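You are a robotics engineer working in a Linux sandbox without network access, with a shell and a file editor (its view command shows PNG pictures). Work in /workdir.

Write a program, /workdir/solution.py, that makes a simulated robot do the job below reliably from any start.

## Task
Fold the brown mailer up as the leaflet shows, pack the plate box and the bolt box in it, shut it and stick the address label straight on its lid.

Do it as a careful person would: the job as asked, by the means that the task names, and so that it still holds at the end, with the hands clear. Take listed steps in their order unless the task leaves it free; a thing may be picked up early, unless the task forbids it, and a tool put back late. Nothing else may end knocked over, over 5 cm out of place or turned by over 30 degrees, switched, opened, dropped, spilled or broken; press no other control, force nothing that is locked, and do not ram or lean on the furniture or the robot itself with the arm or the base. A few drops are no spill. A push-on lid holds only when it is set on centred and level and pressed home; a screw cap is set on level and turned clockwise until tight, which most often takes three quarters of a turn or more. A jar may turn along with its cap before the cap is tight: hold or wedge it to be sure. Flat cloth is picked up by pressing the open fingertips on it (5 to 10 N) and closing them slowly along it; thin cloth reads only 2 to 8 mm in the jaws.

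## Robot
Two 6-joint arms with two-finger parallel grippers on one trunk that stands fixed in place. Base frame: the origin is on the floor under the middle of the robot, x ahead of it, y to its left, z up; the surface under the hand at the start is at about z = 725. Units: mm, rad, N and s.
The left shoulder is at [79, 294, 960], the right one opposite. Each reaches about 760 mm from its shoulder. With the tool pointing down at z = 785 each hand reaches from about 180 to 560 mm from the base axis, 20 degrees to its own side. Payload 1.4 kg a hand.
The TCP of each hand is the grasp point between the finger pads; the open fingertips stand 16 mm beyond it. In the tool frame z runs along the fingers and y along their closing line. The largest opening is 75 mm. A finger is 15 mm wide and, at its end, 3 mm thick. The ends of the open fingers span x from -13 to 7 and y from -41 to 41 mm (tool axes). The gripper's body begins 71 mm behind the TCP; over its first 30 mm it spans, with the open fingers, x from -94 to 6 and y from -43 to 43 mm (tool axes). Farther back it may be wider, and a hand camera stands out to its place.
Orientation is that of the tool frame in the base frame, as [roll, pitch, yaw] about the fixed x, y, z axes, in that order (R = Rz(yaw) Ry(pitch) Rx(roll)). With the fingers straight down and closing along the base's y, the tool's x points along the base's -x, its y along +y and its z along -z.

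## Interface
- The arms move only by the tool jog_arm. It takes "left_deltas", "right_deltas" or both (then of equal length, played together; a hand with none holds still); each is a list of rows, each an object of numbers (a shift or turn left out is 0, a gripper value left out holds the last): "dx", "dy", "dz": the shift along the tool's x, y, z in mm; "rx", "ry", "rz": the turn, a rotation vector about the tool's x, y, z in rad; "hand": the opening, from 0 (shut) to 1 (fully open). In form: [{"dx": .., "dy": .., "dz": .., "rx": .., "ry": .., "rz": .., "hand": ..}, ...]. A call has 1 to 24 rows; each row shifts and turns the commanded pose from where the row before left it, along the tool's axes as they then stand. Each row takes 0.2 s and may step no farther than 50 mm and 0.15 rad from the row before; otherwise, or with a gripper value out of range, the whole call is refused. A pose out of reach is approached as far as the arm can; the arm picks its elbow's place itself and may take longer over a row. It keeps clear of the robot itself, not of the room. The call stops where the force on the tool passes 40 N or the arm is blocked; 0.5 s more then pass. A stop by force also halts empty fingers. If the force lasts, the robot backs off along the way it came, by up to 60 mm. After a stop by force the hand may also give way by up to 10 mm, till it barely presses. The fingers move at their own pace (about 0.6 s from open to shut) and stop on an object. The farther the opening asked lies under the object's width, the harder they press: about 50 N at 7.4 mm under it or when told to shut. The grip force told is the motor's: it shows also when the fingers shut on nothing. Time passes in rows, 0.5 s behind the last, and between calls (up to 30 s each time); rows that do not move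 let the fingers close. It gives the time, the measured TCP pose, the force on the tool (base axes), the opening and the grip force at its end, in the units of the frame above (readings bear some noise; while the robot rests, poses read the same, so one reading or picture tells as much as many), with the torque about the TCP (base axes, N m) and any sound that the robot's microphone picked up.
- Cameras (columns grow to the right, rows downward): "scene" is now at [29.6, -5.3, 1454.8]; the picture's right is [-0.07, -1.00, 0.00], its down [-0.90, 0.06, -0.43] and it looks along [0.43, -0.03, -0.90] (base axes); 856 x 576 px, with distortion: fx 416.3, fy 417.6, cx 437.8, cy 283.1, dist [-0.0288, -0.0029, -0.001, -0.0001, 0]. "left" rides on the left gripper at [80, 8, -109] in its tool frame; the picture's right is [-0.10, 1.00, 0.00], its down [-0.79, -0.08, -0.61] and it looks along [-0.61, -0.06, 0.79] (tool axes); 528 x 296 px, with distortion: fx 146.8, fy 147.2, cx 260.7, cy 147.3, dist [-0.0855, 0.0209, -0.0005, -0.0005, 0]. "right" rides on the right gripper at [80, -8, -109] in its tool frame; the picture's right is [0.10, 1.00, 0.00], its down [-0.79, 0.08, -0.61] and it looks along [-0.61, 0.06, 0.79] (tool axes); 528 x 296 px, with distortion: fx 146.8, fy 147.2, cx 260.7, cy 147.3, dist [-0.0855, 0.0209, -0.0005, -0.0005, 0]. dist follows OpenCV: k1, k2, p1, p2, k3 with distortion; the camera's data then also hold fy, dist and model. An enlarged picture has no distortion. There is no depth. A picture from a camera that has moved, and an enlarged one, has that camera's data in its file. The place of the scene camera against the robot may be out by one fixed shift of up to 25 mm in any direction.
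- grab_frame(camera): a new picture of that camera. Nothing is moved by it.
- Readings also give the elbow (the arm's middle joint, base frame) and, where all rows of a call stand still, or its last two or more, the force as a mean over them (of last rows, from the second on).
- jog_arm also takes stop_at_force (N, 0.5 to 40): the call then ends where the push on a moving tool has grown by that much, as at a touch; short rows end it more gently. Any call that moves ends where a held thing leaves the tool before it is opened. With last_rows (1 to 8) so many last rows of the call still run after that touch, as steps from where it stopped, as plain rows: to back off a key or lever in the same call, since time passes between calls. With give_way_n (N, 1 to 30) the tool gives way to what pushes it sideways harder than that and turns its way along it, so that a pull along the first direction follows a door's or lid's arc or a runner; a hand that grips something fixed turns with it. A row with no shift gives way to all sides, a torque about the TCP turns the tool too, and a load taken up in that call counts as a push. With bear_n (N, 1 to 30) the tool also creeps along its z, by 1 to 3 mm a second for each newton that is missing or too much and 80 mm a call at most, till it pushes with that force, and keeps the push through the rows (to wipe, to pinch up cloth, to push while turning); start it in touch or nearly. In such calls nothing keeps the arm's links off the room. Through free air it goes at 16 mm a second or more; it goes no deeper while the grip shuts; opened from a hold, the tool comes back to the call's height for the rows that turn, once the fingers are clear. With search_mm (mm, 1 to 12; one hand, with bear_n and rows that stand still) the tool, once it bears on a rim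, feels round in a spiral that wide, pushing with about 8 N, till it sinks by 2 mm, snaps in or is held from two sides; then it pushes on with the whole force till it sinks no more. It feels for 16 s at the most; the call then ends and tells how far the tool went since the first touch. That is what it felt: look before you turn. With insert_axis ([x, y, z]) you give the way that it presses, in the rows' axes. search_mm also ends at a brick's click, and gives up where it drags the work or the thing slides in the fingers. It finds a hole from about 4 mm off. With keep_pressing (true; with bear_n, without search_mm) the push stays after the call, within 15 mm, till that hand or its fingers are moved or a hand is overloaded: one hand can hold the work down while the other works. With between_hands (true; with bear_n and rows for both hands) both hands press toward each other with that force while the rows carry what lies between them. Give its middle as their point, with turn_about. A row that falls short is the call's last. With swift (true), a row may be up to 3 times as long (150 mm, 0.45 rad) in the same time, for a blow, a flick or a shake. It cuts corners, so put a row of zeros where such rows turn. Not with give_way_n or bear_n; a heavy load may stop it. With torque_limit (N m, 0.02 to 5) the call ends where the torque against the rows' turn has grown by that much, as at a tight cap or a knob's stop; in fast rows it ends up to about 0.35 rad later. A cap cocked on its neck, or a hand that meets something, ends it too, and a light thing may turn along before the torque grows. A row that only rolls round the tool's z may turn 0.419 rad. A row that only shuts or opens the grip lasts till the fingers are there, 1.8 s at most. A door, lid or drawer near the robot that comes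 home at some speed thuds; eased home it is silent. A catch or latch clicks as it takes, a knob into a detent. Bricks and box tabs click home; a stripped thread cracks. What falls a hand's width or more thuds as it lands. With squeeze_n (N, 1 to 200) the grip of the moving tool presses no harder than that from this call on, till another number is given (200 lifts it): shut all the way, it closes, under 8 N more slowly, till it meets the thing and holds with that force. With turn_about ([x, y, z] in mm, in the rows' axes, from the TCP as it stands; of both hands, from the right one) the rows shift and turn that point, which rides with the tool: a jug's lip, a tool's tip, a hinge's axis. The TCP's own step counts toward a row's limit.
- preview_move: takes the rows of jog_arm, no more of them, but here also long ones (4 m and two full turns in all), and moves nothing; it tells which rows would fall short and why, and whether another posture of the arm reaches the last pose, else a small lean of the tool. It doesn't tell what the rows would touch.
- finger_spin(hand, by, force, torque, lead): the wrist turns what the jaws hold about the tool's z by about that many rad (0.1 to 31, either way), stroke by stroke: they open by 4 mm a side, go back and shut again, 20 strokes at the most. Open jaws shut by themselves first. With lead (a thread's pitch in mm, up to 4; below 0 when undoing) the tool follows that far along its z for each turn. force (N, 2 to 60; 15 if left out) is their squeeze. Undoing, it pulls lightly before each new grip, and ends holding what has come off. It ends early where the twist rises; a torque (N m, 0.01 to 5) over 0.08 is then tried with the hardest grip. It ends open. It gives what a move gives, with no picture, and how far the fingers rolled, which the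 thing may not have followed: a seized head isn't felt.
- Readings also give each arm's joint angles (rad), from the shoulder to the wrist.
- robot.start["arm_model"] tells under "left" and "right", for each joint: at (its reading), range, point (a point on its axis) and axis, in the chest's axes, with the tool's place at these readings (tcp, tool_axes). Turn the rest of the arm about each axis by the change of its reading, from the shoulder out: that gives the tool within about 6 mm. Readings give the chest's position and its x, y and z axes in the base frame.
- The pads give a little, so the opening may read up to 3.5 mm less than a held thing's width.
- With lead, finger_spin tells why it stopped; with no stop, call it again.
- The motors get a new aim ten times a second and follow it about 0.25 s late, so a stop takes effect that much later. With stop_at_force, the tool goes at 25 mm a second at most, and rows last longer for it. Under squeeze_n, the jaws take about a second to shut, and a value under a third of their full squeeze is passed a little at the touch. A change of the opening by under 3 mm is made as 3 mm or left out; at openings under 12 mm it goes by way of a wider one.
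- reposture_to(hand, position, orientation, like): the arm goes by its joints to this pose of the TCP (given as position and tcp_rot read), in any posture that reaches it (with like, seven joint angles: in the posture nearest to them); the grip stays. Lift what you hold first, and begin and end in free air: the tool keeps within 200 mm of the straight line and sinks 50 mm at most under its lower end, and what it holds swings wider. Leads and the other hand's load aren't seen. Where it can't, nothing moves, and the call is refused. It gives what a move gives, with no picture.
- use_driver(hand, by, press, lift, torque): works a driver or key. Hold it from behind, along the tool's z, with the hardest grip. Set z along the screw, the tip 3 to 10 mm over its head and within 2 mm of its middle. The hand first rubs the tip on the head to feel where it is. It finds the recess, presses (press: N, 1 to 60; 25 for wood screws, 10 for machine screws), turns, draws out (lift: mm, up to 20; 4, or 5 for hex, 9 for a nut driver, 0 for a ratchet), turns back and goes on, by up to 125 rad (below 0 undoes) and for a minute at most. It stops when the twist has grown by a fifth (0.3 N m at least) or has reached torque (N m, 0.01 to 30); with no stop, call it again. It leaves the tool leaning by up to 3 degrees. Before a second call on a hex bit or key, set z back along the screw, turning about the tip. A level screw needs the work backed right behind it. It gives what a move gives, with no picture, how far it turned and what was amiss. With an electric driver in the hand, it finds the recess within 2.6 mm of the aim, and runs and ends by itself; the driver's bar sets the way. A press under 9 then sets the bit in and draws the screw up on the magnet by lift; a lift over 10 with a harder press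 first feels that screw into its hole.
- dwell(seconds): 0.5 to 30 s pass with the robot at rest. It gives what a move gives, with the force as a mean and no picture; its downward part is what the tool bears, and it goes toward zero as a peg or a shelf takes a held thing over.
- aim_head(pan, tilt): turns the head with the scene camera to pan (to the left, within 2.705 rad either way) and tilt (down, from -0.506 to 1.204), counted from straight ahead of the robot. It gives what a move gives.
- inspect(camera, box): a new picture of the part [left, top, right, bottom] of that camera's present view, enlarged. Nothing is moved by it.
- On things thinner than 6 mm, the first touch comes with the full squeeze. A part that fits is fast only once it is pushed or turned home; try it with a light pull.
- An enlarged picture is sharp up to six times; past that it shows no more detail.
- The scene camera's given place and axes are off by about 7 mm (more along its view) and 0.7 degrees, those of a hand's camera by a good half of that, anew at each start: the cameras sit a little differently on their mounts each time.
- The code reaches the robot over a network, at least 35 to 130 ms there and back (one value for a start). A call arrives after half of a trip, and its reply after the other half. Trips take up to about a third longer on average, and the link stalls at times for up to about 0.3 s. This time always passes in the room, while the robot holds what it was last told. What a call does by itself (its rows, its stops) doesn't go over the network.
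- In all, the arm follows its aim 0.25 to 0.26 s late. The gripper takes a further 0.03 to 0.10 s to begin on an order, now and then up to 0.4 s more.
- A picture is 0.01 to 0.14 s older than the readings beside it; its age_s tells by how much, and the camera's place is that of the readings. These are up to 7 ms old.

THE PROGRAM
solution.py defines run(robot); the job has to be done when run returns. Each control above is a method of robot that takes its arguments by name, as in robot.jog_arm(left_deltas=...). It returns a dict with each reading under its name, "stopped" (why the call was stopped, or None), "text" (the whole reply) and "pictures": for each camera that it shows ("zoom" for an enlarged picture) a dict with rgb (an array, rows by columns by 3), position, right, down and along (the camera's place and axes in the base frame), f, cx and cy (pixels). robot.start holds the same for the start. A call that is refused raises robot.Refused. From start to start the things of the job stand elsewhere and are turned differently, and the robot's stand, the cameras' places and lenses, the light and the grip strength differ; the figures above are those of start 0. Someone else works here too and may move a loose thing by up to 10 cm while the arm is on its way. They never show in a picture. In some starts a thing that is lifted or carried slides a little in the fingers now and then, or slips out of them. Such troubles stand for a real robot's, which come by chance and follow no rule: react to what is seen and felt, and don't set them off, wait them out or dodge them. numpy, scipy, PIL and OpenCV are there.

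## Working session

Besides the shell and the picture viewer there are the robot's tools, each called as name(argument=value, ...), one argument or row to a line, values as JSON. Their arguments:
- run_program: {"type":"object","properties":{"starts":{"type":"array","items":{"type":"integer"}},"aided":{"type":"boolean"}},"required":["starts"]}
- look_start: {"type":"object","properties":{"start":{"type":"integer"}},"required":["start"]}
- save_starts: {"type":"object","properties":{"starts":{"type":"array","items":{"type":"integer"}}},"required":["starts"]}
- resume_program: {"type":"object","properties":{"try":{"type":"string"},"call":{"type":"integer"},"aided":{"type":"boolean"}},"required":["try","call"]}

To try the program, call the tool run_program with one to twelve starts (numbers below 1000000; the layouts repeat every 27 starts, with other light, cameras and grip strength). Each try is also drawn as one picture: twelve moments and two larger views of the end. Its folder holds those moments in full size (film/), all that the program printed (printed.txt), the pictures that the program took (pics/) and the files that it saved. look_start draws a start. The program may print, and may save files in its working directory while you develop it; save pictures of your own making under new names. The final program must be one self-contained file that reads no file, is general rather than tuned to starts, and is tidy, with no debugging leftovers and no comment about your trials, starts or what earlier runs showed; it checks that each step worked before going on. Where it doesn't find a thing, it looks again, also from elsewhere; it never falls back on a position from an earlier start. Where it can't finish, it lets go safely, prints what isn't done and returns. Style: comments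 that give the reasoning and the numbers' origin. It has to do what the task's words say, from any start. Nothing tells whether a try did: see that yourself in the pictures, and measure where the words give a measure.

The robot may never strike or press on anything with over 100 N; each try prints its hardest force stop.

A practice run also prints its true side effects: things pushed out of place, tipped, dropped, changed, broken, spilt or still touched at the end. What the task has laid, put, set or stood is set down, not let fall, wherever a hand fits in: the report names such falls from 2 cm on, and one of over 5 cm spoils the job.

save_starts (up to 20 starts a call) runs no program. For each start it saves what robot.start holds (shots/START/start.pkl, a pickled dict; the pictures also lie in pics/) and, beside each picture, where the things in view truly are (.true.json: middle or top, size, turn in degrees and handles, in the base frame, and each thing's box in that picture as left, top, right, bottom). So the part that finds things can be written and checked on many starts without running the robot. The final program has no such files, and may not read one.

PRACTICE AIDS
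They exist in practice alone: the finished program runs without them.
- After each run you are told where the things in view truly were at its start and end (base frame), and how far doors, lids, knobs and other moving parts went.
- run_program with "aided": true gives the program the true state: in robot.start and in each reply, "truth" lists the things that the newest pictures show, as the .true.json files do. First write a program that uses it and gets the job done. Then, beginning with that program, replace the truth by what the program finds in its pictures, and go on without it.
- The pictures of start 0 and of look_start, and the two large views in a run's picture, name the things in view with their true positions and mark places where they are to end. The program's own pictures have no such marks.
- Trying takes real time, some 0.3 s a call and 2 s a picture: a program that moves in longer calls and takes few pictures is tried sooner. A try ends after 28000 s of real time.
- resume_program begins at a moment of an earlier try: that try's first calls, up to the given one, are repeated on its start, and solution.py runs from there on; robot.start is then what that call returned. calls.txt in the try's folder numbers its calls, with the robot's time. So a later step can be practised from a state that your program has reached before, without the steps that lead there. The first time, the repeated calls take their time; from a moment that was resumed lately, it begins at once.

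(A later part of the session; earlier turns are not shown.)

```bash
cd /workdir && cat src/g_moves.py && cat devlayer.py
```

```text
# ---------------------------------------------------------------- the folds, as aims in the mailer's frame
#
# A crease keeps about 0.58 of the angle that it is held at for some seconds, so all flaps are overfolded.
# The long creases yield at about 0.33 N m, the wings' at 0.15 and the ears' at 0.05; the forces follow
# from that. Each class has `work`, the aims by hand that decide where the mailer may lie for it.

AWAY = vec(0, 1, 0)


def mirrored(hand, x, y, z, azimuth, tilt, camera, opening=0, force=0):
    """An aim that is given for the left hand, or its mirror image for the right one."""
    if hand == "right":
        x, azimuth, camera = -x, 180 - azimuth, 180 - camera
    return Aim((x, y, z), pointing(azimuth, tilt, camera), opening, -force * UP)


class Pry:
    """Raises a flat flap: one fingertip stands just inside its crease, the other squeezes its cut edge, and
    the hand rolls about the first. The slight roll at the start sets the outer fingertip on the table."""

    def __init__(self, hand, hinge, length, side, lean, soft=False):
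        self.hand, self.hinge, self.length, self.wide, self.soft = hand, hinge, length, min(length + 18, OPEN), soft
        self.R = hinge.astride(90 - 2.3, side, lean)
        self.stand = Aim(hinge.at(0, -max(9, 66 - length), -CARD / 2), self.R, self.wide, at=self.inner(self.wide))
        self.work = {hand: [Aim(self.stand.point, hinge.astride(88 + roll, side, lean), self.wide, -22 * UP, self.stand.at)
                            for roll in (0, 15, 30, 44, 50)]}

    def inner(self, opening):
        return fingertip(self.R, -self.hinge.flat, opening)


class FrontFold:
    """One finger goes under the pried front wall and pushes it over; the other stays ahead of the wall."""

    def __init__(self, hand, first=0, over=142):
        self.hand, side, hinge = hand, vec(-SIDE[hand], 0, 0), crease("front", {}, x=SIDE[hand] * 70)

        def finger(point, attack, force=None):
            R = hinge.astride(attack, side, 38)
            return Aim(point, R, 40, force, fingertip(R, hinge.flat, 40))
        # At about 140 degrees the ears meet the side flaps.
        self.arc = [finger(hinge.at(a, np.interp(a, (20, 60), (52, 45)), np.interp(a, (20, 60), (12, 2.5))), np.interp(a, (50, 130), (60, 90)),
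                           np.interp(a, (25, 50), (2, 6)) * hinge.normal(a)) for a in np.linspace(max(first, 32), over, 16)]
        self.entry = [finger(hinge.at(0, r, -z), 60) for r, z in ((76, 50), (76, 36), (72, 8), (52, 8))]
        if first > 32:
            self.entry = [self.arc[0].moved(out * hinge.along(first) - 10 * hinge.normal(first)) for out in (55, 0)]
        self.out = [finger(hinge.at(a, r, 6), 75) for a, r in ((120, 45), (100, 45), (78, 45), (80, 100))]
        self.work = {hand: self.entry + self.arc[1::2], OTHER[hand]: [mirrored(OTHER[hand], -35, 25, CARD, 120, 12, -90, 62, 22)]}
        self.shapes = [{"front": a} for a in (90, 120, over)]


class BackFold:
    """A pried wing, lightly pinched, is the handle by which lid and back wall are swung over."""

    def __init__(self, hand, angles, over=142):
        self.hand, self.over, self.flat = hand, over, angles["back"] < 15
        self.pry = Pry(hand, crease(f"{hand} wing", {}, y=202), 54.5, AWAY, 42, soft=True)
        self.entry = [self.grip(0, 0, 50, 76, 30), self.grip(0, 0, 50, 68, 4), self.grip(0, 0, 50, 24, 4)]
        self.pinch = [self.grip(0, 0, opening, 24, 5 + (opening == 0)) for opening in (40, 30, 20, 10, 7, 0)]
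        start = 3 if self.flat else min(angles["back"], 62)
        self.first, self.second = self.arc(start, start + 17, 84), self.arc(46, 84, over)
        if not self.flat:
            # After a fold that fell short the wing stands free in the air.
            spot = crease(f"{hand} wing", angles, y=192).at(angles[f"{hand} wing"], 24)
            self.pinch = [Aim(spot, self.first[0].R, opening) for opening in (50, 20, 0)]
            self.entry = [self.pinch[0].moved(-back * self.first[0].R[:, 2]) for back in (65, 0)]
        # The other hand must be able to stand on the base, and then on its side flap.
        self.work = {hand: self.entry + self.first[::3] + self.second[::-3],
                     OTHER[hand]: [mirrored(OTHER[hand], *stand, 62, 26) for stand in ((0, -25, CARD, 90, 12, -90), (-148, -19, CARD, 0, 24, 0))]}

    def grip(self, angle, force=0.0, opening=0, radius=22, under=None):
        # The wing bends and turns in the pinch on the way, which keeps the wrist within its range.
        lean, bend = np.interp(angle, (0, 20, 85, 125), (26, 20, -25, -42)), np.interp(angle, (0, 70, 142), (27, 24, -12))
        wall, wing = crease("back", {}), crease(f"{self.hand} wing", {"back": angle}, y=192)
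        R = wing.astride(bend, wall.along(angle), lean)
        point = wing.at(bend, radius, 2) if under is None else wing.at(0, radius, -under)
        return Aim(point, R, opening, force * wall.normal(angle), fingertip(R, -wing.normal(bend), opening))

    def arc(self, start, loaded, end):
        return [self.grip(a, np.interp(a, (start, loaded), (0.3, 2.6))) for a in np.linspace(start, end, int((end - start) / 8) + 1)]


class SideRoll:
    """One finger lifts the pried side and bends its inner wall over; then the other finger backs the outer
    wall, and the hand shuts on both. Last, the palm presses the tabs into their slots."""

    def __init__(self, hand, first=0, bent=0):
        """`first` and `bent` are the angles that outer and inner wall have kept from an earlier go."""
        self.hand, self.root = hand, crease(f"{hand} outer", {}, y=29)
        self.entry = [self.finger(self.root.at(0, r, -z), 48, 0) for r, z in ((150, 40), (141, 6), (120, 6))]
        self.lift = [self.pushing(up, max(np.interp(up, (0, 25), (24, 40)), bent + 4), 50, 1.8, OPEN if first > 15 else np.interp(up, (35, 75), (0, OPEN)), 51, np.interp(up, (0, 35), (12, 1)))
                     for up in np.linspace(max(first, 4), 84, 12)]
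        self.bend = [self.pushing(87, over, attack, 3, OPEN, lean=lean) for over, attack, lean in ((46, 52, 33), (58, 57, 38), (70, 62, 43), (82, 66, 48)) if over > bent + 4]
        self.close = [self.closing(over) for over in (88, 100, 110, 120, 130, 142, 155, 168) if over > min(bent, 115)]
        if bent > 80:
            # A push on so bent an inner wall would bend it on, not raise the outer one.
            R = self.root.astride(62, AWAY, 48)
            self.lift = [Aim(self.root.at(up, 48, 2), R, OPEN, 3.5 * self.root.normal(up), fingertip(R, self.root.flat)) for up in np.linspace(min(first, 80), 88, 8)]
        if first > 15:
            self.entry = [self.lift[0].moved(15 * self.root.flat - back * self.lift[0].R[:, 2]) for back in (50, 0)]
        shut = Aim(self.root.at(90, 17, -3.2), self.close[-1].R, 0, at=self.close[-1].at * (1, 0, 1))
        self.palm = shut.tcp + shut.R @ PALM
        rolled = [Aim(self.palm, self.attitude(roll), 20, -24 * UP, PALM) for roll in (0, 22)]
        self.work = {hand: self.entry + (self.lift + self.bend + self.close)[::2] + rolled}
        self.stand = {OTHER[hand]: [mirrored(OTHER[hand], -59, -25, CARD, 90, 12, -90, 62, 22)]}
        # The back ear lies under the lid's wing, which leaves the hand about one way to fold it.
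        self.ear = {hand: [mirrored(hand, -149, 68, 25, 0, 52, -84), mirrored(hand, -64, 48, 25, 49, 52, -35)]}

    def attitude(self, roll):
        return self.root.astride(90 + roll, AWAY, 48)

    def shape(self, up, over):
        """The side's creases with its outer wall at `up` and its inner wall bent by `over` against that."""
        top = np.interp(over, (0, 40, 125, 180), (0, 10, 10, 60))
        return {f"{self.hand} outer": up, f"{self.hand} top": top, f"{self.hand} inner": over - top}

    def finger(self, point, attack, opening, force=None, lean=30):
        R = self.root.astride(attack, AWAY, lean)
        return Aim(point, R, opening, force, fingertip(R, self.root.normal(attack), opening))

    def on_wall(self, up, over, radius, behind=1.0):
        return outside(self.shape(up, over), f"{self.hand} inner", SIDE[self.hand] * (177.4 + radius), 29, behind)

    def pushing(self, up, over, attack, force, opening, radius=50, behind=1.0, lean=30):
        point, normal = self.on_wall(up, over, radius, behind)
        return self.finger(point, attack, opening, force * normal, lean)

    def closing(self, over):
        """The outer fingertip on the outer wall, with the inner one where it bends the inner wall to `over`."""
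        attack, point = np.interp(over, (90, 135, 160), (66, 84, 90)), self.on_wall(88, over, np.interp(over, (85, 140), (51, 43)))[0]
        opening = ((self.root.at(88, 42, CARD / 2) - point) @ self.root.flat) / sin(attack) - 1
        inner = self.finger(point, attack, opening, lean=48)
        at = fingertip(inner.R, self.root.flat, opening)
        return Aim(inner.tcp + inner.R @ at, inner.R, opening, np.interp(over, (110, 170), (-4, 0)) * UP, at)


def front_grip():
    """The right hand's pinch on the front wall. It leans far outwards, clear of lid and wings."""
    hinge = crease("front", {}, x=45)
    return Aim(hinge.at(90, 36), hinge.astride(90, vec(-1, 0, 0), 42), 24)


class WingFold:
    """The wing is pinched and turned about its crease; a push would fold the lid as well."""

    def __init__(self, hand, angles, over=146):
        self.hand, self.over, self.first = hand, over, angles[f"{hand} wing"]
        self.hinge = crease(f"{hand} wing", angles, y=205)
        self.work = {hand: [self.grip(self.first, 40, 55), self.grip(88, 36, 55)] + [self.grip(a) for a in np.linspace(self.first, over, 6)]}

    def grip(self, angle, opening=0, back=0):
        R = self.hinge.astride(angle, -UP, 45) @ yawed(180)
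        return Aim(self.hinge.at(angle, 35) - back * R[:, 2], R, opening)


class TuckFold:
    """The tuck's crease is as stiff as the lid's, so a push would fold the lid instead. The left hand
    pinches the tuck and turns it, while it leans on the lid the other way; then it sets the lid upright."""

    def __init__(self, angles, over=122, back=-45):
        self.angles, lid, first = angles, angles["lid"], angles["tuck"]
        self.entry = [self.grip(lid, first, 0, 50, 78), self.grip(lid, first, 0, 50)]
        self.arc = [self.grip(np.interp(a, (first, over), (lid, back)), a, np.interp(a, (first, first + 40), (0, 5))) for a in np.linspace(first, over, 14)]
        self.forward = [self.grip(a, over + back - a, force) for a, force in zip(np.linspace(back, 6, 6), (4, 2, 0, -1, -2, -2))]
        self.out = [self.grip(-2, 70)] + [self.grip(-2, 70, 0, 50)] * 3 + [self.grip(-2, 70, 0, 50, 78)]
        self.work = {"left": self.entry + self.arc[1::3] + self.forward[1::2] + self.out[-1:]}

    def grip(self, lid, tuck, force=0.0, opening=0, radius=24):
        hinge = crease("tuck", {**self.angles, "lid": lid}, x=-10)
        aim = Aim(hinge.at(tuck, radius), hinge.astride(tuck, vec(1, 0, 0), 40), opening)
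        # Equal and opposite moments at both creases are one force through the lid's middle.
        middle = hinge.at(0, -59)
        return Aim(middle, aim.R, opening, -force * hinge.raised, (middle - aim.tcp) @ aim.R)


class LidFold:
    """One fingertip of the left hand bends the tuck under and the other comes behind the lid. So held, the lid
    is carried down till the tuck is behind the front wall. Then the hand rolls onto the finger on the lid,
    which lets the tuck out, and presses. Only the tuck's spring against the front wall keeps the lid shut,
    so the tuck is bent little farther than the 102 degrees that it takes to pass that wall."""

    BENT, ROLL, RADIUS, SIDEWAYS = 118, 30, 36, vec(1, 0, 0)

    def __init__(self, angles):
        self.angles, lid, first = angles, angles["lid"], min(angles["tuck"], 100)
        self.entry = self.bending(lid, first, 20, 0, 30)
        self.bend = [self.bending(np.interp(a, (first, self.BENT), (lid, 8)), a, np.interp(a, (100, self.BENT), (20, 0)), np.interp(a, (first, first + 25), (1, 5)))
                     for a in np.linspace(first, self.BENT, 9)]
        self.carry = [self.carrying(a) for a in np.linspace(10, 72, 15)]
        self.roll = [self.pressing(72, aslant, opening) for aslant, opening in ((33, 42), (39, 46), (48, 52), (60, 58), (72, 62))]
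        self.press = [self.pressing(a, a, 62) for a in (76, 81, 86, 90)]
        self.work = {"left": [self.entry] + self.bend[::4] + self.carry[::4] + self.roll[::2] + self.press[-1:]}

    def fold(self, lid):
        return crease("tuck", {**self.angles, "lid": lid}, x=5)

    def bending(self, lid, tuck, gap, force, behind=CARD / 2):
        hinge, aslant = self.fold(lid), np.interp(tuck, (70, self.BENT - 10), (5, self.ROLL))
        point, R = hinge.at(tuck, self.RADIUS, behind), hinge.astride(-aslant, self.SIDEWAYS, 45)
        opening = min(((point - hinge.point) @ hinge.raised + CARD / 2 + gap) / cos(aslant) - 2, OPEN)
        return Aim(point, R, opening, force * unit(hinge.at(0, -118) - point), fingertip(R, hinge.raised, opening))

    def carrying(self, lid):
        # Bearing down shuts the lid, which takes 3.6 N there, and keeps the box from sliding.
        down = np.interp(lid, (20, 60), (6.5, 4.2))
        return self.bending(lid, self.BENT, 0, 0).moved(0, force=-down * UP - max(3.6 - down * sin(lid), 0) / cos(lid) * AWAY)

    def pressing(self, lid, aslant, opening, force=5.5):
        hinge = self.fold(lid)
        R = hinge.astride(-aslant, self.SIDEWAYS, 45)
        return Aim(hinge.at(0, -self.RADIUS, CARD / 2), R, opening, -force * UP, fingertip(R, -hinge.normal(-aslant), opening))


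def box_grip(name, lean, end, along):
    """A grip across the box, in its own axes, with the fingertips 5 mm above its underside."""
    R = yawed(end) @ axes(vec(sin(lean), 0, -cos(lean)), vec(1, 0, 0))
    return Aim((along, 0, 5 - SIZES[name][2] / 2), R, SIZES[name][1] + 22, at=fingertip(R, UP) * (1, 0, 1))


def lowering(name):
    """The box's places on its way into the mailer. The fingers are too thick to stand between a box and a
    wall, so the first box goes to the back wall tilted."""
    x, tilt, ys = {"plate box": (-12, 22, (0, 8, 16, 31, 31)), "bolt box": (15, 0, (-14, -22, -23, -18, -18))}[name]
    floor = CARD + SIZES[name][1] / 2 * sin(tilt) + SIZES[name][2] / 2 * cos(tilt)
    return [Block((x, y, floor + up), turn(vec(np.radians(tilt), 0, 0)), SIZES[name]) for y, up in zip(ys, (80, 40, 20, 3, -1.5))]

# ================= development layer =================
import os, sys, json, pickle, time
sys.path.insert(0, '/workdir')
import dev
from dev import log
np.set_printoptions(precision=0, suppress=True, linewidth=200)
Job.dry = 'DRY' in os.environ
TRUTH = {}
SHORT = {'front wall': 'front', 'back wall': 'back', 'outer wall': 'outer', 'wall top': 'top', 'inner wall': 'inner', 'lid wing': 'wing', 'tuck flap': 'tuck'}
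def pname(n):
    n = n.replace('brown mailer ', '')
    for a, b in SHORT.items(): n = n.replace(a, b)
    return n
def sname(n): return pname(n).replace('left ', 'L').replace('right ', 'R').replace('front ear', 'fe').replace('back ear', 'be')
class Counted:
    def __init__(s, robot): s._r = robot; s.n = 0; s.start = robot.start; s.Refused = robot.Refused; s.take(robot.start)
    def take(s, r):
        for t in r.get('truth') or []: TRUTH[t['name']] = t
        if r.get('truth'): LAST[0] = r['truth']
        if 'zoom' in (r.get('pictures') or {}): PICS[0] = r['pictures']['zoom']
    def __getattr__(s, k):
        f = getattr(s._r, k)
        def g(*a, **kw):
            r = f(*a, **kw); s.n += 1; s.take(r); return r
        return g
VERB = [0]; SEEN = {}
def vlog(*a):
    with open('verbose.txt', 'a') as f: print(re.sub(r' +', ' ', ' '.join(map(str, a)).replace('. ', ' ').replace('.]', ']').replace('[ ', '[')), file=f)
def log(*a): dev.log(*a); vlog(*a)
def moved():
    out = [f"{sname(n)}={t['now']:.0f}" for n, t in sorted(TRUTH.items()) if 'now' in t and abs(t['now'] - SEEN.get(n, 0)) > 1.5 and not SEEN.update({n: t['now']})]
    t = TRUTH.get('brown mailer')
    if t:
        v = np.r_[t['centre'], 2 * t['yaw']]
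        if np.abs(v - SEEN.get('m', 0)).max() > 2.5: SEEN['m'] = v; out.append(f"M{np.array(t['centre'])}{t['yaw']:.0f}")
    return '| ' + ' '.join(out) if out else ''
_jog = Rig.call
def jog(s, control, **kw):
    _jog(s, control, **kw); r = s.reading
    if control == 'dwell' and not Job.dry and sys._getframe(2).f_code.co_name != 'go':
        vlog('reckon', kw['seconds'], *[f"{h[0]}{'*' * (h in s.adrift)} {s.reckoned(h)[0] - s.commanded[h][0]}{10 * np.degrees(rotvec(s.reckoned(h)[1] @ s.commanded[h][1].T))} vs {s.read(h)[0] - s.commanded[h][0]}{10 * np.degrees(rotvec(s.read(h)[1] @ s.commanded[h][1].T))}" for h in HANDS])
    if control != 'jog_arm' and 'click' not in r['text']: return
    extra = [l for l in r['text'].split('\n') if l and not l.startswith(('left_', 'right_', 'chest', 'time', 'head', 'left joints', 'right joints'))]
    extra = [e for e in extra if not e.startswith('stops so far')]
    if extra: log(f"{r['time_s']:.0f}s", *[e[:200] for e in extra])
Rig.call = jog
_go = Rig.go
def go(s, paths, **kw):
    ln = sys._getframe(1); ln = ln.f_back if ln.f_code.co_name in ('play', 'touch', 'press') else ln
    where = f"{ln.f_code.co_name}:{ln.f_lineno}"
    if Job.dry:
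        for h, path in paths.items():
            path = path if isinstance(path, list) else [path]
            m = s.margin(h, *stack(path)).min()
            cm = [s.arms[h].command(a) for a in path]
            mc = s.margin(h, np.array([c[0] for c in cm]), np.array([c[1] for c in cm])).min()
            g = min(gap(arm_balls(s.arms[h], *c, a.opening or 0), arm_balls(s.arms[OTHER[h]], *s.commanded[OTHER[h]], s.opening(OTHER[h]))) for a, c in zip(path, cm)) if h == list(paths)[0] else 99
            if min(m, mc) < 0.08 or g < 15: log('WARN', where, h, f'margin {m:.2f} cmd {mc:.2f} gap {g:.0f}')
    if Job.dry and JOB.mailer is not None and ln.f_code.co_name != 'travel':
        for h, path in paths.items():
            if h == JOB.holding: continue
            path = path if isinstance(path, list) else [path]
            for a in path:
                c, r = s.balls(h, a, a.opening if a.opening is not None else s.opening(h)); far = np.linalg.norm(c - a.point, axis=1) > 50
                for n, cloud in JOB.things.items():
                    d = (cKDTree(cloud).query(c)[0] - r).min()
                    if d < 10: log('NEAR', where, h, n, f'{d:.0f}', JOB.mailer.local(a.point))
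                for n in PANELS:
                    d = (cKDTree(JOB.mailer(card_points(JOB.angles, [n]))).query(c[far])[0] - r[far]).min()
                    if d < 6: log('NEAR', where, h, n, f'{d:.0f}', JOB.mailer.local(a.point))
    _go(s, paths, **kw)
    if not Job.dry and JOB.mailer is not None:
        vlog(f"{s.reading['time_s']:.0f}s {where}", *[f"{h[0]} e{JOB.mailer.R.T @ (s.tip(h, s.aims[h].at) - s.aims[h].point)} F{JOB.mailer.R.T @ s.force(h)} w{s.opening(h):.0f}/{s.reading[h + '_gripper_force']:.0f}" + (f" lag{s.commanded[h][0] - s.read(h)[0]}{np.degrees(rotvec(s.commanded[h][1] @ s.read(h)[1].T))} q{np.degrees(s.reading[h + '_joint angles'])}" if VERB[0] > 1 else '') for h in HANDS if h in paths or h == JOB.holding], moved())
Rig.go = go
def note(s, *t): log('  ', *t)
Job.note = note
STRIP = []; DEC = [0]; ONLY = ['']
def addstrip(rgb, tag):
    im = cv2.resize(np.ascontiguousarray(rgb[:, :, ::-1]), (480, 323), interpolation=cv2.INTER_AREA)
    im = (255 * (im / 255.) ** 0.7).astype('uint8'); cv2.putText(im, f'{len(STRIP)} {tag}', (5, 22), 0, 0.7, (0, 255, 255), 2); STRIP.append(im)
    k = (len(STRIP) - 1) // 12 * 12; L = STRIP[k:]; L = L + [im * 0] * (-len(L) % 4)
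    cv2.imwrite(f'strip{k // 12}.jpg', np.vstack([np.hstack(L[i:i + 4]) for i in range(0, len(L), 4)]))
def snap(s, tag='', at=(0, 0, 50), half=120, cam='scene', box=None):
    if s.dry: return
    if cam == 'scene':
        if not hasattr(s, '_scene'): s._scene = s.robot.grab_frame(camera='scene')['pictures']['scene']
        u, v = dev.project(s._scene, s.mailer(*at))[0]; hv = half * 576 / 856
        u = np.clip(u, half, 856 - half); v = np.clip(v, hv, 575 - hv); box = [u - half, v - hv, u + half, v + hv]
    r = s.robot.inspect(camera=cam, box=[int(b) for b in box]) if box is not None else s.robot.grab_frame(camera=cam)
    addstrip(r['pictures']['zoom' if box is not None else cam]['rgb'], tag); tr = r.get('truth') or []
    log(f"SNAP {len(STRIP) - 1} {s.rig.reading['time_s']:.0f}s {tag}:", *sorted(f"{sname(t['name'])}={t['now']:.{DEC[0]}f}" for t in tr if 'now' in t and abs(t['now']) > 1.5 and re.search(ONLY[0], t['name'])),
        *[f"| {t['centre']} yaw {t['yaw']:.0f} tilt {t['tilt']}" for t in tr if t['name'] == 'brown mailer'],
        *[f"| {t['name'][:5]} {Frame(TRUTH['brown mailer']['centre'], TRUTH['brown mailer']['yaw']).local(t['centre'])} {wrap(2 * (t['yaw'] - TRUTH['brown mailer']['yaw'])) / 2:.1f} t{t.get('tilt')}" for t in tr if t['name'] in WATCH])
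WATCH = []
Job.snap = snap
def block(centre, yaw, size):
    g = np.meshgrid(*[np.linspace(-a / 2, a / 2, int(a / 12) + 2) for a in size])
    return Frame(centre, yaw)(np.stack(g, -1).reshape(-1, 3))
def true_look(s, fresh=True):
    if s.dry and s.mailer is not None: return
    if fresh and not s.dry: s.robot.grab_frame(camera='scene')
    t = TRUTH['brown mailer']; s.mailer = Frame([*t['centre'][:2], 725.], t['yaw'])
    for k in ('plate box', 'bolt box'):
        if k in TRUTH: t = TRUTH[k]; s.things[k] = block(t['centre'], t['yaw'], t['size'])
    if 'address label' in TRUTH and 'feeder' not in s.things:
        t = TRUTH['address label']; f = Frame([*t['centre'][:2], 762], t['yaw'])
        s.things['feeder'] = np.vstack([block(f(0, 46, 0), f.yaw, (120, 118, 75)), block(f(0, 0, 38), f.yaw, (90, 75, 1))])
    for n, t in TRUTH.items():
        if 'now' in t: s.angles[pname(n)] = t['now']
def shift(job, hand, spot, goal, n=8):
    a = job.mailer
    job.slide(hand, spot, [Frame(a.origin + (goal.origin - a.origin) * t, a.yaw + wrap(goal.yaw - a.yaw) * t) for t in np.linspace(0, 1, n)[1:]])
def begin(robot, state=None):
    global JOB
    robot = Counted(robot); robot.start = dict(robot.start)
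    if 'arm_model' not in robot.start: robot.start['arm_model'] = pickle.load(open('/workdir/shots/0/start.pkl', 'rb'))['arm_model']
    if 'scene' not in robot.start.get('pictures', {}) or 'left' not in robot.start['pictures']: robot.start['pictures'] = pickle.load(open('/workdir/shots/0/start.pkl', 'rb'))['pictures']
    JOB = job = Job(robot); job.base_calls = 0; job.gauge = None
    if state:
        d = pickle.load(open(state, 'rb'))
        job.rig.commanded = d['cmd']; job.rig.aims = {h: Aim(*a) for h, a in d['aims'].items()}; job.mailer = Frame(*d['mailer']); job.angles = d['angles']; job.things = d['things']; job.blocks = {k: Block(*v) for k, v in d.get('blocks', {}).items()}; job.base_calls = d['n']; job.holding = d.get('holding'); job.edge = d.get('edge', 0); job.packed = d.get('packed', set()); job.peels = []; job.pried = d.get('pried', set()); job.locked = d.get('locked', {h for h in HANDS if job.bent(f'{h} outer', f'{h} top', f'{h} inner') > 250})
        for h, e in d.get('errors', {}).items(): job.rig.arms[h].errors = e
        job.scene_error = d.get('scene_error', job.scene_error); job.scene = d.get('scene', job.scene); job.rig.mounts = d.get('mounts', job.rig.mounts); job.gauge = d.get('gauge')
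        for k, v in d['truth'].items(): TRUTH.setdefault(k, v)
        if Job.dry: robot._r.set(d['cmd'], d['open'])
    return job
def mark(job, name, quiet=False):
    n = job.base_calls + job.robot.n
    pickle.dump(dict(cmd=job.rig.commanded, aims={h: (a.point, a.R, a.opening, a.force, a.at) for h, a in job.rig.aims.items()}, mailer=(job.mailer.origin, job.mailer.yaw),
                     angles=job.angles, things=job.things, blocks={k: (b.centre, b.R, b.size) for k, b in job.blocks.items()}, n=n, holding=job.holding, edge=job.edge, packed=job.packed, pried=job.pried, locked=job.locked, errors={h: job.rig.arms[h].errors for h in HANDS}, scene_error=job.scene_error, scene=job.scene, mounts=job.rig.mounts, gauge=job.gauge, truth=TRUTH, open={h: job.rig.opening(h) for h in HANDS}), open(f'{name}.pkl', 'wb'))
    open('marks.txt', 'a').write(f'{name} {n}\n')
def overlay(job, view, card, tag=''):
    im = np.ascontiguousarray(view.rgb.astype('uint8')); k = 960 / im.shape[1]; im = cv2.resize(im, None, fx=k, fy=k, interpolation=cv2.INTER_CUBIC)
    keep, points, pixels, normals, on = card.rim(view)
    for p, o in zip(pixels, on): cv2.circle(im, tuple(np.round(((p + .5) * k - .5) * 8).astype(int)), 12, (0, 0, 255) if o else (255, 0, 0), -1, cv2.LINE_AA, 3)
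    addstrip(im, tag)
LOOKS = [0]
def shown(job, view, card, doubts):
    T = {pname(t['name']): t['now'] for t in LAST[0] if 'now' in t}
    if SHOW[0] > 1 or (SHOW[0] and doubts): overlay(job, view, card, job.what)
    log('      true/seen', *[f"{sname(n)}={T[n]:.0f}/{card.angles[n]:.0f}{'!' if abs(T[n] - card.angles[n]) > 9 else ''}" for n in sorted(T) if abs(T[n] - job.told.get(n, 0)) > 2.5 or abs(T[n] - card.angles[n]) > 9],
        *[f"| err {card.frame.origin[:2] - t['centre'][:2]} {wrap(card.frame.yaw - t['yaw']):.1f}" for t in LAST[0] if t['name'] == 'brown mailer'])
    job.told = {**job.told, **T}; LOOKS[0] += 1
    pickle.dump(dict(png=cv2.imencode('.png', PICS[0]['rgb'])[1], pic={k: v for k, v in PICS[0].items() if k != 'rgb'}, balls=view.balls, error=job.scene_error, mailer=(job.mailer.origin, job.mailer.yaw),
                     prior=job.angles, doubts=doubts, truth=T, what=job.what, place=[(t['centre'], t['yaw']) for t in LAST[0] if t['name'] == 'brown mailer']), open(f'look{LOOKS[0]:02d}.pkl', 'wb'))
Job.told = {}; Job.what = ''; PICS = [None]
def begun(job, what, count):
    job.what = re.sub('^the | is not| does not', '', what)[:22]
    log(f"== {job.rig.reading['time_s']:.0f}s {job.what}{' RETRY' * bool(count)}")
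    if not count and not job.dry: mark(job, re.sub(' ', '_', job.what), quiet=True)
Job.begun = begun
SHOW = [1]; LAST = [[]]
Job.shown = shown
_look = Job.look
Job.look = lambda s, *a, **k: 1.0 if s.dry else _look(s, *a, **k)
def true_things(job):
    m, a = job.mailer, dict(job.angles); job.mailer = None; true_look(job, False)
    if m is not None: job.mailer, job.angles = m, a
def tr(job, tag, hand='left', cam=True):
    r = job.rig.reading
    tag = f"{tag} w{r[hand + '_gripper_width']:.0f} F{job.mailer.R.T @ job.rig.force(hand)}"
    if cam: job.snap(tag, cam=hand, box=[170, 90, 360, 218])
    else: job.snap(tag)

TRACE = [1]
Job.trace = lambda job, tag, hand: tr(job, tag, hand, TRACE[0] == 2) if TRACE[0] else None
if Job.dry:
    _pose = Rig.pose
    Rig.pose = lambda s, h: (s.aims[h].tcp, s.aims[h].R) if hasattr(s, 'aims') else _pose(s, h)
def home(job): job.park()
def guarded(f):
    def run(robot):
        if Job.dry: return f(robot)
        t0 = time.time()
        try: f(robot)
        except Exception as e:
            import traceback
            log('CRASH', repr(e)[:200], *[f'{t.name}:{t.lineno}' for t in traceback.extract_tb(e.__traceback__)][1:])
            try: JOB.snap('crash')
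            except Exception: pass
        log(f'END real {time.time() - t0:.0f}s cpu {time.process_time():.0f}s sim {JOB.rig.reading["time_s"]:.0f}s calls {JOB.robot.n}')
    return run

def seen_block(job, view, block):
    if not SHOW[0] or job.dry: return
    im = np.ascontiguousarray(view.rgb.astype('uint8')); k = 960 / im.shape[1]; im = cv2.resize(im, None, fx=k, fy=k, interpolation=cv2.INTER_CUBIC)
    for p in block.rim(view)[1]: cv2.circle(im, tuple(np.round(((p + .5) * k - .5) * 8).astype(int)), 12, (255, 0, 0), -1, cv2.LINE_AA, 3)
    addstrip(im, 'block')
Job.seen_block = seen_block
if Job.dry:
    fit_block = lambda view, name, block, *a: (block, 1.0, 1.0)
    def dry_sight(job, names, camera='scene'):
        for n in names:
            t = TRUTH['address label' if n == 'label' else n]
            if n not in job.blocks: job.remember(n, Block(t['centre'], yawed(t['yaw']), SIZES[n]))
            if n == 'label' and n not in job.things: job.remember(n, Block(job.mailer(LABEL_SPOT), job.mailer.R, SIZES[n]))
        return []
    Job.sight = dry_sight
    def dry_find(job):
        t = TRUTH['brown mailer']; job.mailer = Frame([*t['centre'][:2], 725.], t['yaw'])
    Job.find_mailer = dry_find
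    Job.calibrate = lambda job, seed: True
    _edge = locate_edge
    def locate_leaflet(view, z):
        e = _edge(view, z); f = TRUTH['address label']['centre']; y1 = np.clip(f[1] + 250, -150, 50)
        P = np.array([(e + 440, y, z + h) for y in np.arange(y1 - 420, y1, 10) for h in (0, 40, 80)] + [(x, y1, z + h) for x in np.arange(e + 440, 900, 10) for h in (0, 40, 80)])
        return P[cKDTree(JOB.mailer(card_points({}))).query(P)[0] > 25]

def truepose(job, hand):
    view = job.view(hand); eye, R0 = view.eye.copy(), view.R.copy()
    card, found, cov = fit_card([view], Card(job.mailer, job.angles), {"camera": (8, 3)}, (25, 16, 12, 8, 5, 4, 3, 3))
    Q = view.R @ R0.T; p, R = job.rig.pose(hand)
    return view.eye + Q @ (p - eye), Q @ R, share(found), view, card
```

```bash
cd /workdir && cat src/p_pack.py src/q_shut.py; cat exp.py; cat whole.py
```

```text
    # ------------------------------------------------------------ packing

    def remember(self, name, block):
        """Notes where a thing is. What lies in or on the mailer is in nothing's way."""
        self.blocks[name] = block
        self.things.pop(name, None)
        if not self.contains(block):
            self.things[name] = block.points()
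            if name == "label":
                self.things["feeder"] = Block(block(0, FEEDER_BEHIND, -FEEDER[2] / 2), block.R, FEEDER).points()

    def contains(self, block):
        return (np.abs(self.mailer.local(block.centre)[:2]) < (100, 60)).all()

    def sight(self, names, camera="scene"):
        """Looks for the named things. Gives those that the camera does not show."""
        missing, card = [], Card(self.mailer, self.angles)
        view = self.view(camera, hidden_by=card) if names else None
        for name in names:
            block = locate_thing(view, name, self.table + FEEDER[2] * (name == "label"))
            if block is None:
                missing.append(name)
                continue
            if self.contains(block):
                # There it lies on the mailer's floor or lid, and so elsewhere on the same line of sight.
                z = self.table + (LABEL_SPOT[2] if name == "label" else CARD + block.size[2] / 2)
                block = Block(view.on_level(view.project(block.centre), z)[0], block.R, block.size)
            if camera == "scene":
                block = fit_block(self.view(camera, block.points(), card), name, block, (5, 5, 0, 0, 0, 3), (6, 4, 3, 2, 2))[0]
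            if name not in self.blocks or np.linalg.norm(block.centre - self.blocks[name].centre) > 4:
                self.note(f"sight {name} {camera} {block.centre} {block.yaw:.1f} local {self.mailer.local(block.centre)} {wrap(2 * (block.yaw - self.mailer.yaw)) / 2:.1f}")
            self.remember(name, block)
        return missing

    def survey(self, names):
        """Finds the named things, moving the arms out of the camera's way as need be."""
        for aside in (400, 120, 560):
            for hand in {"right" if name == "label" else "left" for name in names} - {self.holding}:
                self.travel(hand, self.home(hand, aside))
            names = self.sight(names)
            if not names:
                return
        for name in names:
            if name not in self.blocks or not self.peep(name):
                raise GiveUp(f"the {name} is not to be seen")

    def peep(self, name):
        """Looks with a hand's camera round where a thing was last seen; the standing lid may hide it."""
        hand = "right" if name == "label" else "left"
        if hand == self.holding:
            self.release()
        tree, upright = self.obstacles(), ATTITUDES[ATTITUDES[:, 2, 2] < -0.85]
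        for shift in ((0, 0), (60, 0), (-60, 0), (0, 80), (0, -80)):
            aims = [Aim(self.blocks[name].centre + vec(*shift, height), R, OPEN) for R in upright for height in (90, 140)]
            room = np.minimum(self.clearance(hand, aims, tree), 200 * self.rig.margin(hand, *stack(aims)))
            if room.max() > 15:
                self.travel(hand, aims[np.argmax(np.minimum(room, 30) - [30 * aim.R[2, 2] for aim in aims])])
                self.rig.wait(0.5)
                if not self.sight([name], hand):
                    return True
        return False

    def shove(self, name, shift):
        """Draws a box along by a fingertip on its top."""
        block = self.blocks[name]
        cloud, top = self.things.pop(name, None), block(0, 0, block.size[2] / 2)
        tree, parts = self.obstacles(), np.linspace(0, 1, int(np.linalg.norm(shift) / 25) + 2)
        way = lambda R, parts: [Aim(top + part * shift, R, 0, at=fingertip(R, UP, -2)) for part in parts]

        def room(R):
            aims = way(R, (0, 1))
            aims += [aims[0].moved(45 * UP), aims[1].moved(30 * UP)]
            return min(100 * self.reach("left", aims), self.clearance("left", aims, tree).min() + 8, 20) - 15 * R[2, 2]
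        aims = way(max(ATTITUDES[ATTITUDES[:, 2, 2] < -0.6], key=room), parts)
        self.note(f"shove {name} {shift} room {room(aims[0].R):.0f}")
        if cloud is not None:
            self.things[name] = cloud
        self.travel("left", aims[0].moved(45 * UP))
        self.draw({"left": aims})
        self.remember(name, Block(block.centre + shift, block.R, block.size))

    def fetch(self, name):
        """Draws a box that cannot be gripped where it lies to a free place, about 400 mm from the arm's foot."""
        cloud, centre = self.things.pop(name), self.blocks[name].centre
        tree, self.things[name] = self.obstacles(), cloud

        def worth(shift):
            free = [min(tree.query(cloud[::3] + part * shift)[0].min(), 60) for part in (0.1, 0.3, 0.5, 0.7, 1)]
            off = abs(np.linalg.norm((centre + shift - self.rig.arms["left"].foot)[:2]) - 400)
            return 10 * min(*free, 15) + 2 * free[-1] - off - 5 * max(self.edge + 15 - cloud[:, 0].min() - shift[0], 0)
        self.shove(name, max((length * vec(cos(a), sin(a), 0) for length in (50, 90, 130) for a in range(0, 360, 20)), key=worth))

    def choose_grip(self, name):
        """The left hand's grip (an aim in the box's own axes) and the box's turn in the mailer that leave
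        most room, and the room that the grip has on the table."""
        block, best, cloud = self.blocks[name], (-np.inf,), self.things.pop(name)
        tree, way = self.obstacles(), lowering(name)
        for lean, end, along in itertools.product(range(-40, 41, 10), (0, 180), (-20, -10, 0, 10, 20)):
            grip = box_grip(name, lean, end, along)
            picks = [grip.placed(block).moved(up * UP) for up in (0, 60)]
            room = min(self.clearance("left", picks, tree, table=False).min(), 100 * self.reach("left", picks))
            for flip in (0, 180):
                puts = [grip.placed(Block(place.centre, place.R @ yawed(flip), place.size)).moved(0, block.size[1] + 4) for place in way]
                rooms = room, self.room("left", puts, ("lid", "tuck", "left wing", "right wing")), 4 * self.room("left", puts, PANELS) + 20
                score = sum(min(r, 25) + 4 * min(r - 10, 0) for r in rooms) - 0.2 * abs(along) - 0.15 * abs(lean)
                if score > best[0]:
                    best = score, grip, yawed(flip), room, rooms, (lean, end, along, flip)
        self.note("grip", name, best[5], np.array(best[4]))
        self.things[name] = cloud
        return best[1:4]

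    def pick(self, name):
        """Grips the box where it lies. Gives it as a block in the tool's frame, and its turn in the mailer."""
        rig, fetched = self.rig, 0
        for _ in range(6):
            self.survey([name])
            if self.contains(self.blocks[name]):
                raise Blocked(f"the {name} is in the mailer")
            block, (grip, flip, room) = self.blocks[name], self.choose_grip(name)
            if room < 8 - 4 * fetched:
                self.fetch(name)
                fetched += 1
                continue
            self.travel("left", grip.placed(block).moved(50 * UP))
            mend = rig.settle("left", grip.placed(block).moved(50 * UP))
            view = self.view("left")
            seen, matched, _ = fit_block(view, name, block, (8, 8, 0, 0, 0, 4))
            self.note(f"hover {(seen.centre - block.centre) * 10} {seen.yaw - block.yaw:.1f} share {matched:.2f}")
            self.seen_block(view, seen)
            # Otherwise it has been moved since the scene camera saw it.
            if matched > 0.7:
                break
        else:
            raise Blocked(f"the {name} cannot be gripped")
        rig.go({"left": [mend(grip.placed(seen).moved(up * UP)) for up in (20, 0)]}, step=10)
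        rig.go({"left": [rig.aims["left"].moved(0, 0)] * 6}, squeeze_n=20)
        self.trace("gripped", "left")
        p, R = rig.pose("left")
        held = Block((seen.centre - p) @ R * (1, 0, 1), grip.R.T, seen.size)
        self.check_grip(held)
        del self.things[name]
        return held, flip

    def check_grip(self, held):
        # The pads give, so the opening reads up to 3.5 mm less than the box's width (task sheet).
        if abs(self.rig.opening("left") - held.size[1] + 1) > 5:
            raise Blocked("the box is not between the fingers")

    def put_in(self, name, held, flip):
        rig, way = self.rig, lowering(name)
        carrying = lambda place: Aim(place.centre, place.R @ flip @ held.R.T, 0, at=held.centre)
        rig.go({"left": rig.aims["left"].moved(30 * UP)}, step=10)
        self.check_grip(held)
        self.carry("left", held, carrying(way[0]).moved(15 * UP))
        self.check_grip(held)
        # It may have slid and turned between the fingers.
        p, R = rig.pose("left")
        view = self.view("left")
        seen, matched, _ = fit_block(view, name, Block(p + R @ held.centre, R @ held.R, held.size), (12, 1, 4, 1, 6, 1), (20, 12, 8, 5, 3, 2, 2))
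        self.note(f"held {held.centre * 10} {(seen.centre - p) @ R * 10} {np.degrees(rotvec(held.R.T @ R.T @ seen.R))} share {matched:.2f}")
        self.seen_block(view, seen)
        if matched > 0.7:
            held = Block((held.centre + ((seen.centre - p) @ R - held.centre) * 0.8) * (1, 0, 1), R.T @ seen.R, held.size)
        aims = [carrying(place).placed(self.mailer) for place in way]
        mend = rig.settle("left", aims[1])
        rig.go({"left": [mend(aim) for aim in aims[2:]]}, step=5)
        self.check_grip(held)
        self.trace(f"down {self.mailer.local(rig.tip('left', held.centre))}", "left")
        rig.go({"left": [rig.aims["left"].moved(0, held.size[1] + 6)] * 3}, squeeze_n=200)
        last = rig.aims["left"]
        rig.go({"left": [last.moved(25 * last.R @ held.R[:, 2]), mend(aims[0]).moved(0, last.opening)]}, step=10)
        self.packed.add(name)

    def pack(self, name):
        rig, way = self.rig, lowering(name)
        self.arrange(*[{"left": [box_grip(name, lean, end, 0).placed(place) for place in way[::2]]} for lean in (-20, 0, 20) for end in (0, 180)])
        if self.contains(self.blocks[name]):
            self.hold_front()
            self.shove(name, self.mailer(way[-1].centre * (1, 1.2, 0)) - self.blocks[name](0, 0, 0) * (1 - UP) - self.table * UP)
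            self.packed.add(name)
            return
        self.release()
        held, flip = self.pick(name)
        origin = rig.aims["left"]
        try:
            self.put_in(name, held, flip)
        except Blocked:
            # A box that is still in the hand goes back to where it lay.
            if abs(rig.opening("left") - held.size[1] + 1) < 4:
                rig.go({"left": rig.here("left").moved(50 * UP)}, step=10)
                self.carry("left", held, origin.moved(30 * UP).placed(self.mailer.inverse()))
                rig.go({"left": origin}, step=8)
            raise

    def stowed(self, name):
        """Whether the box lies in the mailer, clear of where wings, tuck and second box have to go."""
        if self.sight([name]) or self.dry:
            # The walls may hide it; then it counts that it was let go inside.
            return name in self.packed
        points = self.mailer.local(self.blocks[name].points())
        return np.abs(points[:, 0]).max() < 94 and points[:, 1].max() < 66 and points[:, 1].min() > (5 if name == "plate box" else -54)

    def carry(self, hand, held, goal):
        self.rig.arms[hand].load = np.array([(*p, 5) for p in held.points(20)])
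        try:
            self.approach(hand, goal)
        finally:
            self.rig.arms[hand].load = np.zeros((0, 4))

    def seen_block(self, view, block):
        pass

    # ------------------------------------------------------------ shutting

    def hold_front(self):
        """The right hand pinches the front wall and presses it down."""
        if self.holding:
            return
        grip = front_grip()
        self.approach("right", grip.moved(55 * UP))
        self.play("right", [grip], step=12)
        self.play("right", [grip.moved(0, 0)] * 4, squeeze_n=30)
        self.rig.go({"right": self.rig.here("right").moved(0, 0, -14 * UP)}, step=8, squeeze_n=200)
        self.holding = "right"

    def fold_wing(self, hand):
        rig = self.rig
        self.arrange(WingFold(hand, self.angles).work)
        self.release()
        move = WingFold(hand, self.angles)
        grip = lambda *a: move.grip(*a).placed(self.mailer)
        self.approach(hand, move.grip(move.first, 40, 55))
        mend = rig.settle(hand, grip(move.first, 40))
        rig.go({hand: [mend(grip(move.first))] * 3}, squeeze_n=200)
        self.trace("pinched", hand)
        rig.go({hand: [mend(grip(a)) for a in np.linspace(move.first, move.over, 20)]}, swing=0.14)
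        rig.wait(5)
        self.trace("over", hand)
        rig.go({hand: [grip(a) for a in np.linspace(move.over, 88, 8)] + [grip(88, 36)] * 2 + [grip(88, 36, 55)]}, swing=0.14)
        self.angles[f"{hand} wing"] = 86

    def fold_tuck(self):
        self.hold_front()
        move = TuckFold(self.angles)
        self.travel("left", move.entry[0].placed(self.mailer))
        self.play("left", move.entry[1:], step=15)
        self.play("left", move.arc[:1] * 3, squeeze_n=200)
        self.trace("pinched", "left")
        self.play("left", move.arc, step=30, swing=0.09)
        self.rig.wait(7)
        self.trace("over", "left")
        self.play("left", move.forward, step=20)
        self.rig.wait(3)
        self.play("left", move.out, step=15)
        self.angles = {**self.angles, "lid": -2, "tuck": 68}

    def fold_lid(self):
        self.hold_front()
        move = LidFold(dict(self.angles))
        self.travel("left", move.entry.placed(self.mailer))
        self.play("left", move.bend, step=10)
        self.angles.update({"lid": 10, "tuck": move.BENT})
        self.trace("bent", "left")
        self.release()
        self.track("left", move.carry, 3, step=12)
        self.trace("carried", "left")
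        self.play("left", move.roll, swing=0.08)
        self.trace("rolled", "left")
        self.track("left", move.press, step=8)
        self.play("left", [move.pressing(90, 90, 62, force) for force in (8, 8, 14, 14)])
        self.rig.wait(5)
        self.trace(f"pressed {self.mailer.local(self.rig.tip('left', self.rig.aims['left'].at))}", "left")
        self.angles.update({"lid": 90, "tuck": 90})
        self.let_go("left", 110)

    def trace(self, tag, hand):
        pass
@guarded
def run(robot):
    job = begin(robot, '/workdir/runs/117_start%d/front_wall_stand.pkl' % START); TRACE[0] = 0
    job.ensure("the front wall does not stand", job.within(66, 110, "front"), job.fold_front, sweep("front", 0, 100, 10), tries=2)
    moves = [BackFold(hand, job.angles) for hand in HANDS]
    hand = max(moves, key=lambda move: min(job.best_place(work)[0] for work in (move.pry.work, move.work))).hand
    job.ensure("the back wall does not stand", job.within(66, 110, "back"), lambda: job.fold_back(hand), sweep("back", 0, 100, 10),
                    sweep(f"{hand} wing", -20, 40), *[sweep(f"{side} back ear", -40, 20) for side in HANDS], tries=2)
START = 14
@guarded
def run(robot):
    job = begin(robot); TRACE[0] = 0; WATCH[:] = ['plate box', 'bolt box', 'address label']
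    for step in (job.get_ready, job.fold_walls, lambda: job.fold_side('left'), lambda: job.fold_side('right'), job.pack_boxes, job.shut, job.label):
        job.persist(step)
    job.finish()
    job.snap('done')
```

```bash
cd /workdir && for s in 22 1 19; do echo "--- $s"; grep -n -E "lay_label|held |take_label|peel|hover" runs/117_start$s/verbose.txt | cut -c1-170 | head -24; done
```

```text
--- 22
746: hover [-10 40 -0] -0.5 share 0.97
754: held [23 0 86] [43 0 75] [-0 2 -1] share 1.00
790: hover [7 46 0] -0.7 share 1.00
797: held [66 0 102] [79 9 109] [0 -1 0] share 0.83
932: hover [-59 -23 1] 0.1 share 0.97 0.89
933:1584s take_label:2331 r e[-2 -3 -0] F[1 -1 0] w75/0 
934:1587s take_label:2333 r e[-2 -1 4] F[0 -1 2] w0/54 
935:1588s take_label:2336 r e[-4 -3 -2] F[-0 0 -1] w0/54 
936: peel lag [-4 -4 -4]
937:1591s take_label:2336 r e[-1 -2 -2] F[-1 -0 -0] w0/54 
938: peel lag [-1 -2 -4]
939:1593s take_label:2336 r e[-0 -1 -1] F[-2 -0 -0] w0/54 
940: peel lag [-1 -1 -3]
946: held [38 -12 -3] [-53 -28 -10] share 0.97 0.85
947:1603s lay_label:2376 r e[3 1 4] F[-0 -1 -1] w0/54 
948:1606s lay_label:2378 r e[1 4 16] F[0 -2 4] w0/54 
949:1607s lay_label:2380 r e[1 6 16] F[1 -2 3] w20/0 
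950:1610s lay_label:2382 r e[1 2 1] F[-1 1 -1] w20/0 
--- 1
1030:1697s stopped in row 4 (right hand): the held thing left the tool; the commanded pose is now the measured one
1031:1700s stopped in row 1 (right hand): the held thing left the tool; the commanded pose is now the measured one
1033:1707s stopped in row 7 (right hand): the held thing left the tool; the commanded pose is now the measured one
1067: hover [-2 38 -0] -0.2 share 0.95
1074: held [26 -0 102] [19 -4 54] [-0 1 0] share 0.83
1142: hover [-11 14 -0] -0.3 share 1.00
1149: held [99 -0 149] [116 -5 160] [0 -1 0] share 0.78
1281: hover [-80 -43 -0] 0.3 share 0.95 0.85
1282:2209s take_label:2331 r e[-3 -7 -0] F[1 -1 1] w75/0 
1283:2212s take_label:2333 r e[-2 2 2] F[-0 -1 2] w0/52 
1284:2213s take_label:2336 r e[-4 -1 -5] F[-2 1 -1] w0/52 
1285: peel lag [-5 -3 -6]
1286:2216s take_label:2336 r e[1 -4 -2] F[0 -1 -0] w0/52 
1287: peel lag [1 -4 -4]
1288:2218s take_label:2336 r e[1 -3 -2] F[0 -0 -1] w0/52 
1289: peel lag [-0 -3 -4]
1295: held [27 -34 2] [-68 -30 21] share 0.86 0.75
1296:2227s lay_label:2376 r e[1 -1 2] F[-0 1 1] w0/51 
1297:2230s lay_label:2378 r e[1 -1 4] F[-1 0 0] w0/52 
1298:2231s lay_label:2380 r e[0 -1 5] F[1 0 0] w20/0 
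1299:2235s lay_label:2382 r e[1 -1 0] F[-0 0 -1] w20/0 
--- 19
619: hover [6 6 -0] -0.7 share 0.87
627: held [13 0 119] [17 -7 74] [0 1 0] share 0.80
665: hover [5 36 -0] -0.4 share 0.90
672: held [89 -0 151] [115 -4 150] [0 1 1] share 0.73
817: hover [-20 -17 6] -0.0 share 0.74 0.59
818:1416s take_label:2331 r e[-1 2 2] F[-2 -2 -1] w75/0 
819:1419s take_label:2333 r e[1 -3 3] F[-1 1 2] w0/51 
820:1420s take_label:2336 r e[-0 -6 -5] F[-0 -3 -3] w0/51 
821: peel lag [3 -6 -2]
822:1423s take_label:2336 r e[-11 -25 -40] F[-1 -4 -6] w0/51 
823: peel lag [ 0 -27 -38]
824:1426s take_label:2340 r e[0 -0 0] F[-1 -0 -0] w20/0 
825: BLOCKED the label is not on the lid: the label does not peel
840: hover [-24 -30 7] 0.1 share 1.00 0.96
841:1448s take_label:2331 r e[2 0 -1] F[1 -0 -0] w75/0 
842:1450s take_label:2333 r e[-2 2 -5] F[0 1 -0] w0/47 
843:1451s take_label:2336 r e[-4 -0 -12] F[-1 -1 -1] w0/47 
844: peel lag [-2 -3 -7]
845:1454s take_label:2336 r e[1 0 -3] F[-2 -2 -0] w0/47 
846: peel lag [3 -1 2]
847:1457s take_label:2336 r e[1 1 -5] F[-1 -1 -0] w0/47 
848: peel lag [2 -0 -1]
854: held [ 6 -34 -4] [-68 47 5] share 0.95 0.82
855:1464s lay_label:2376 r e[1 -0 -1] F[1 -1 1] w0/47 
```

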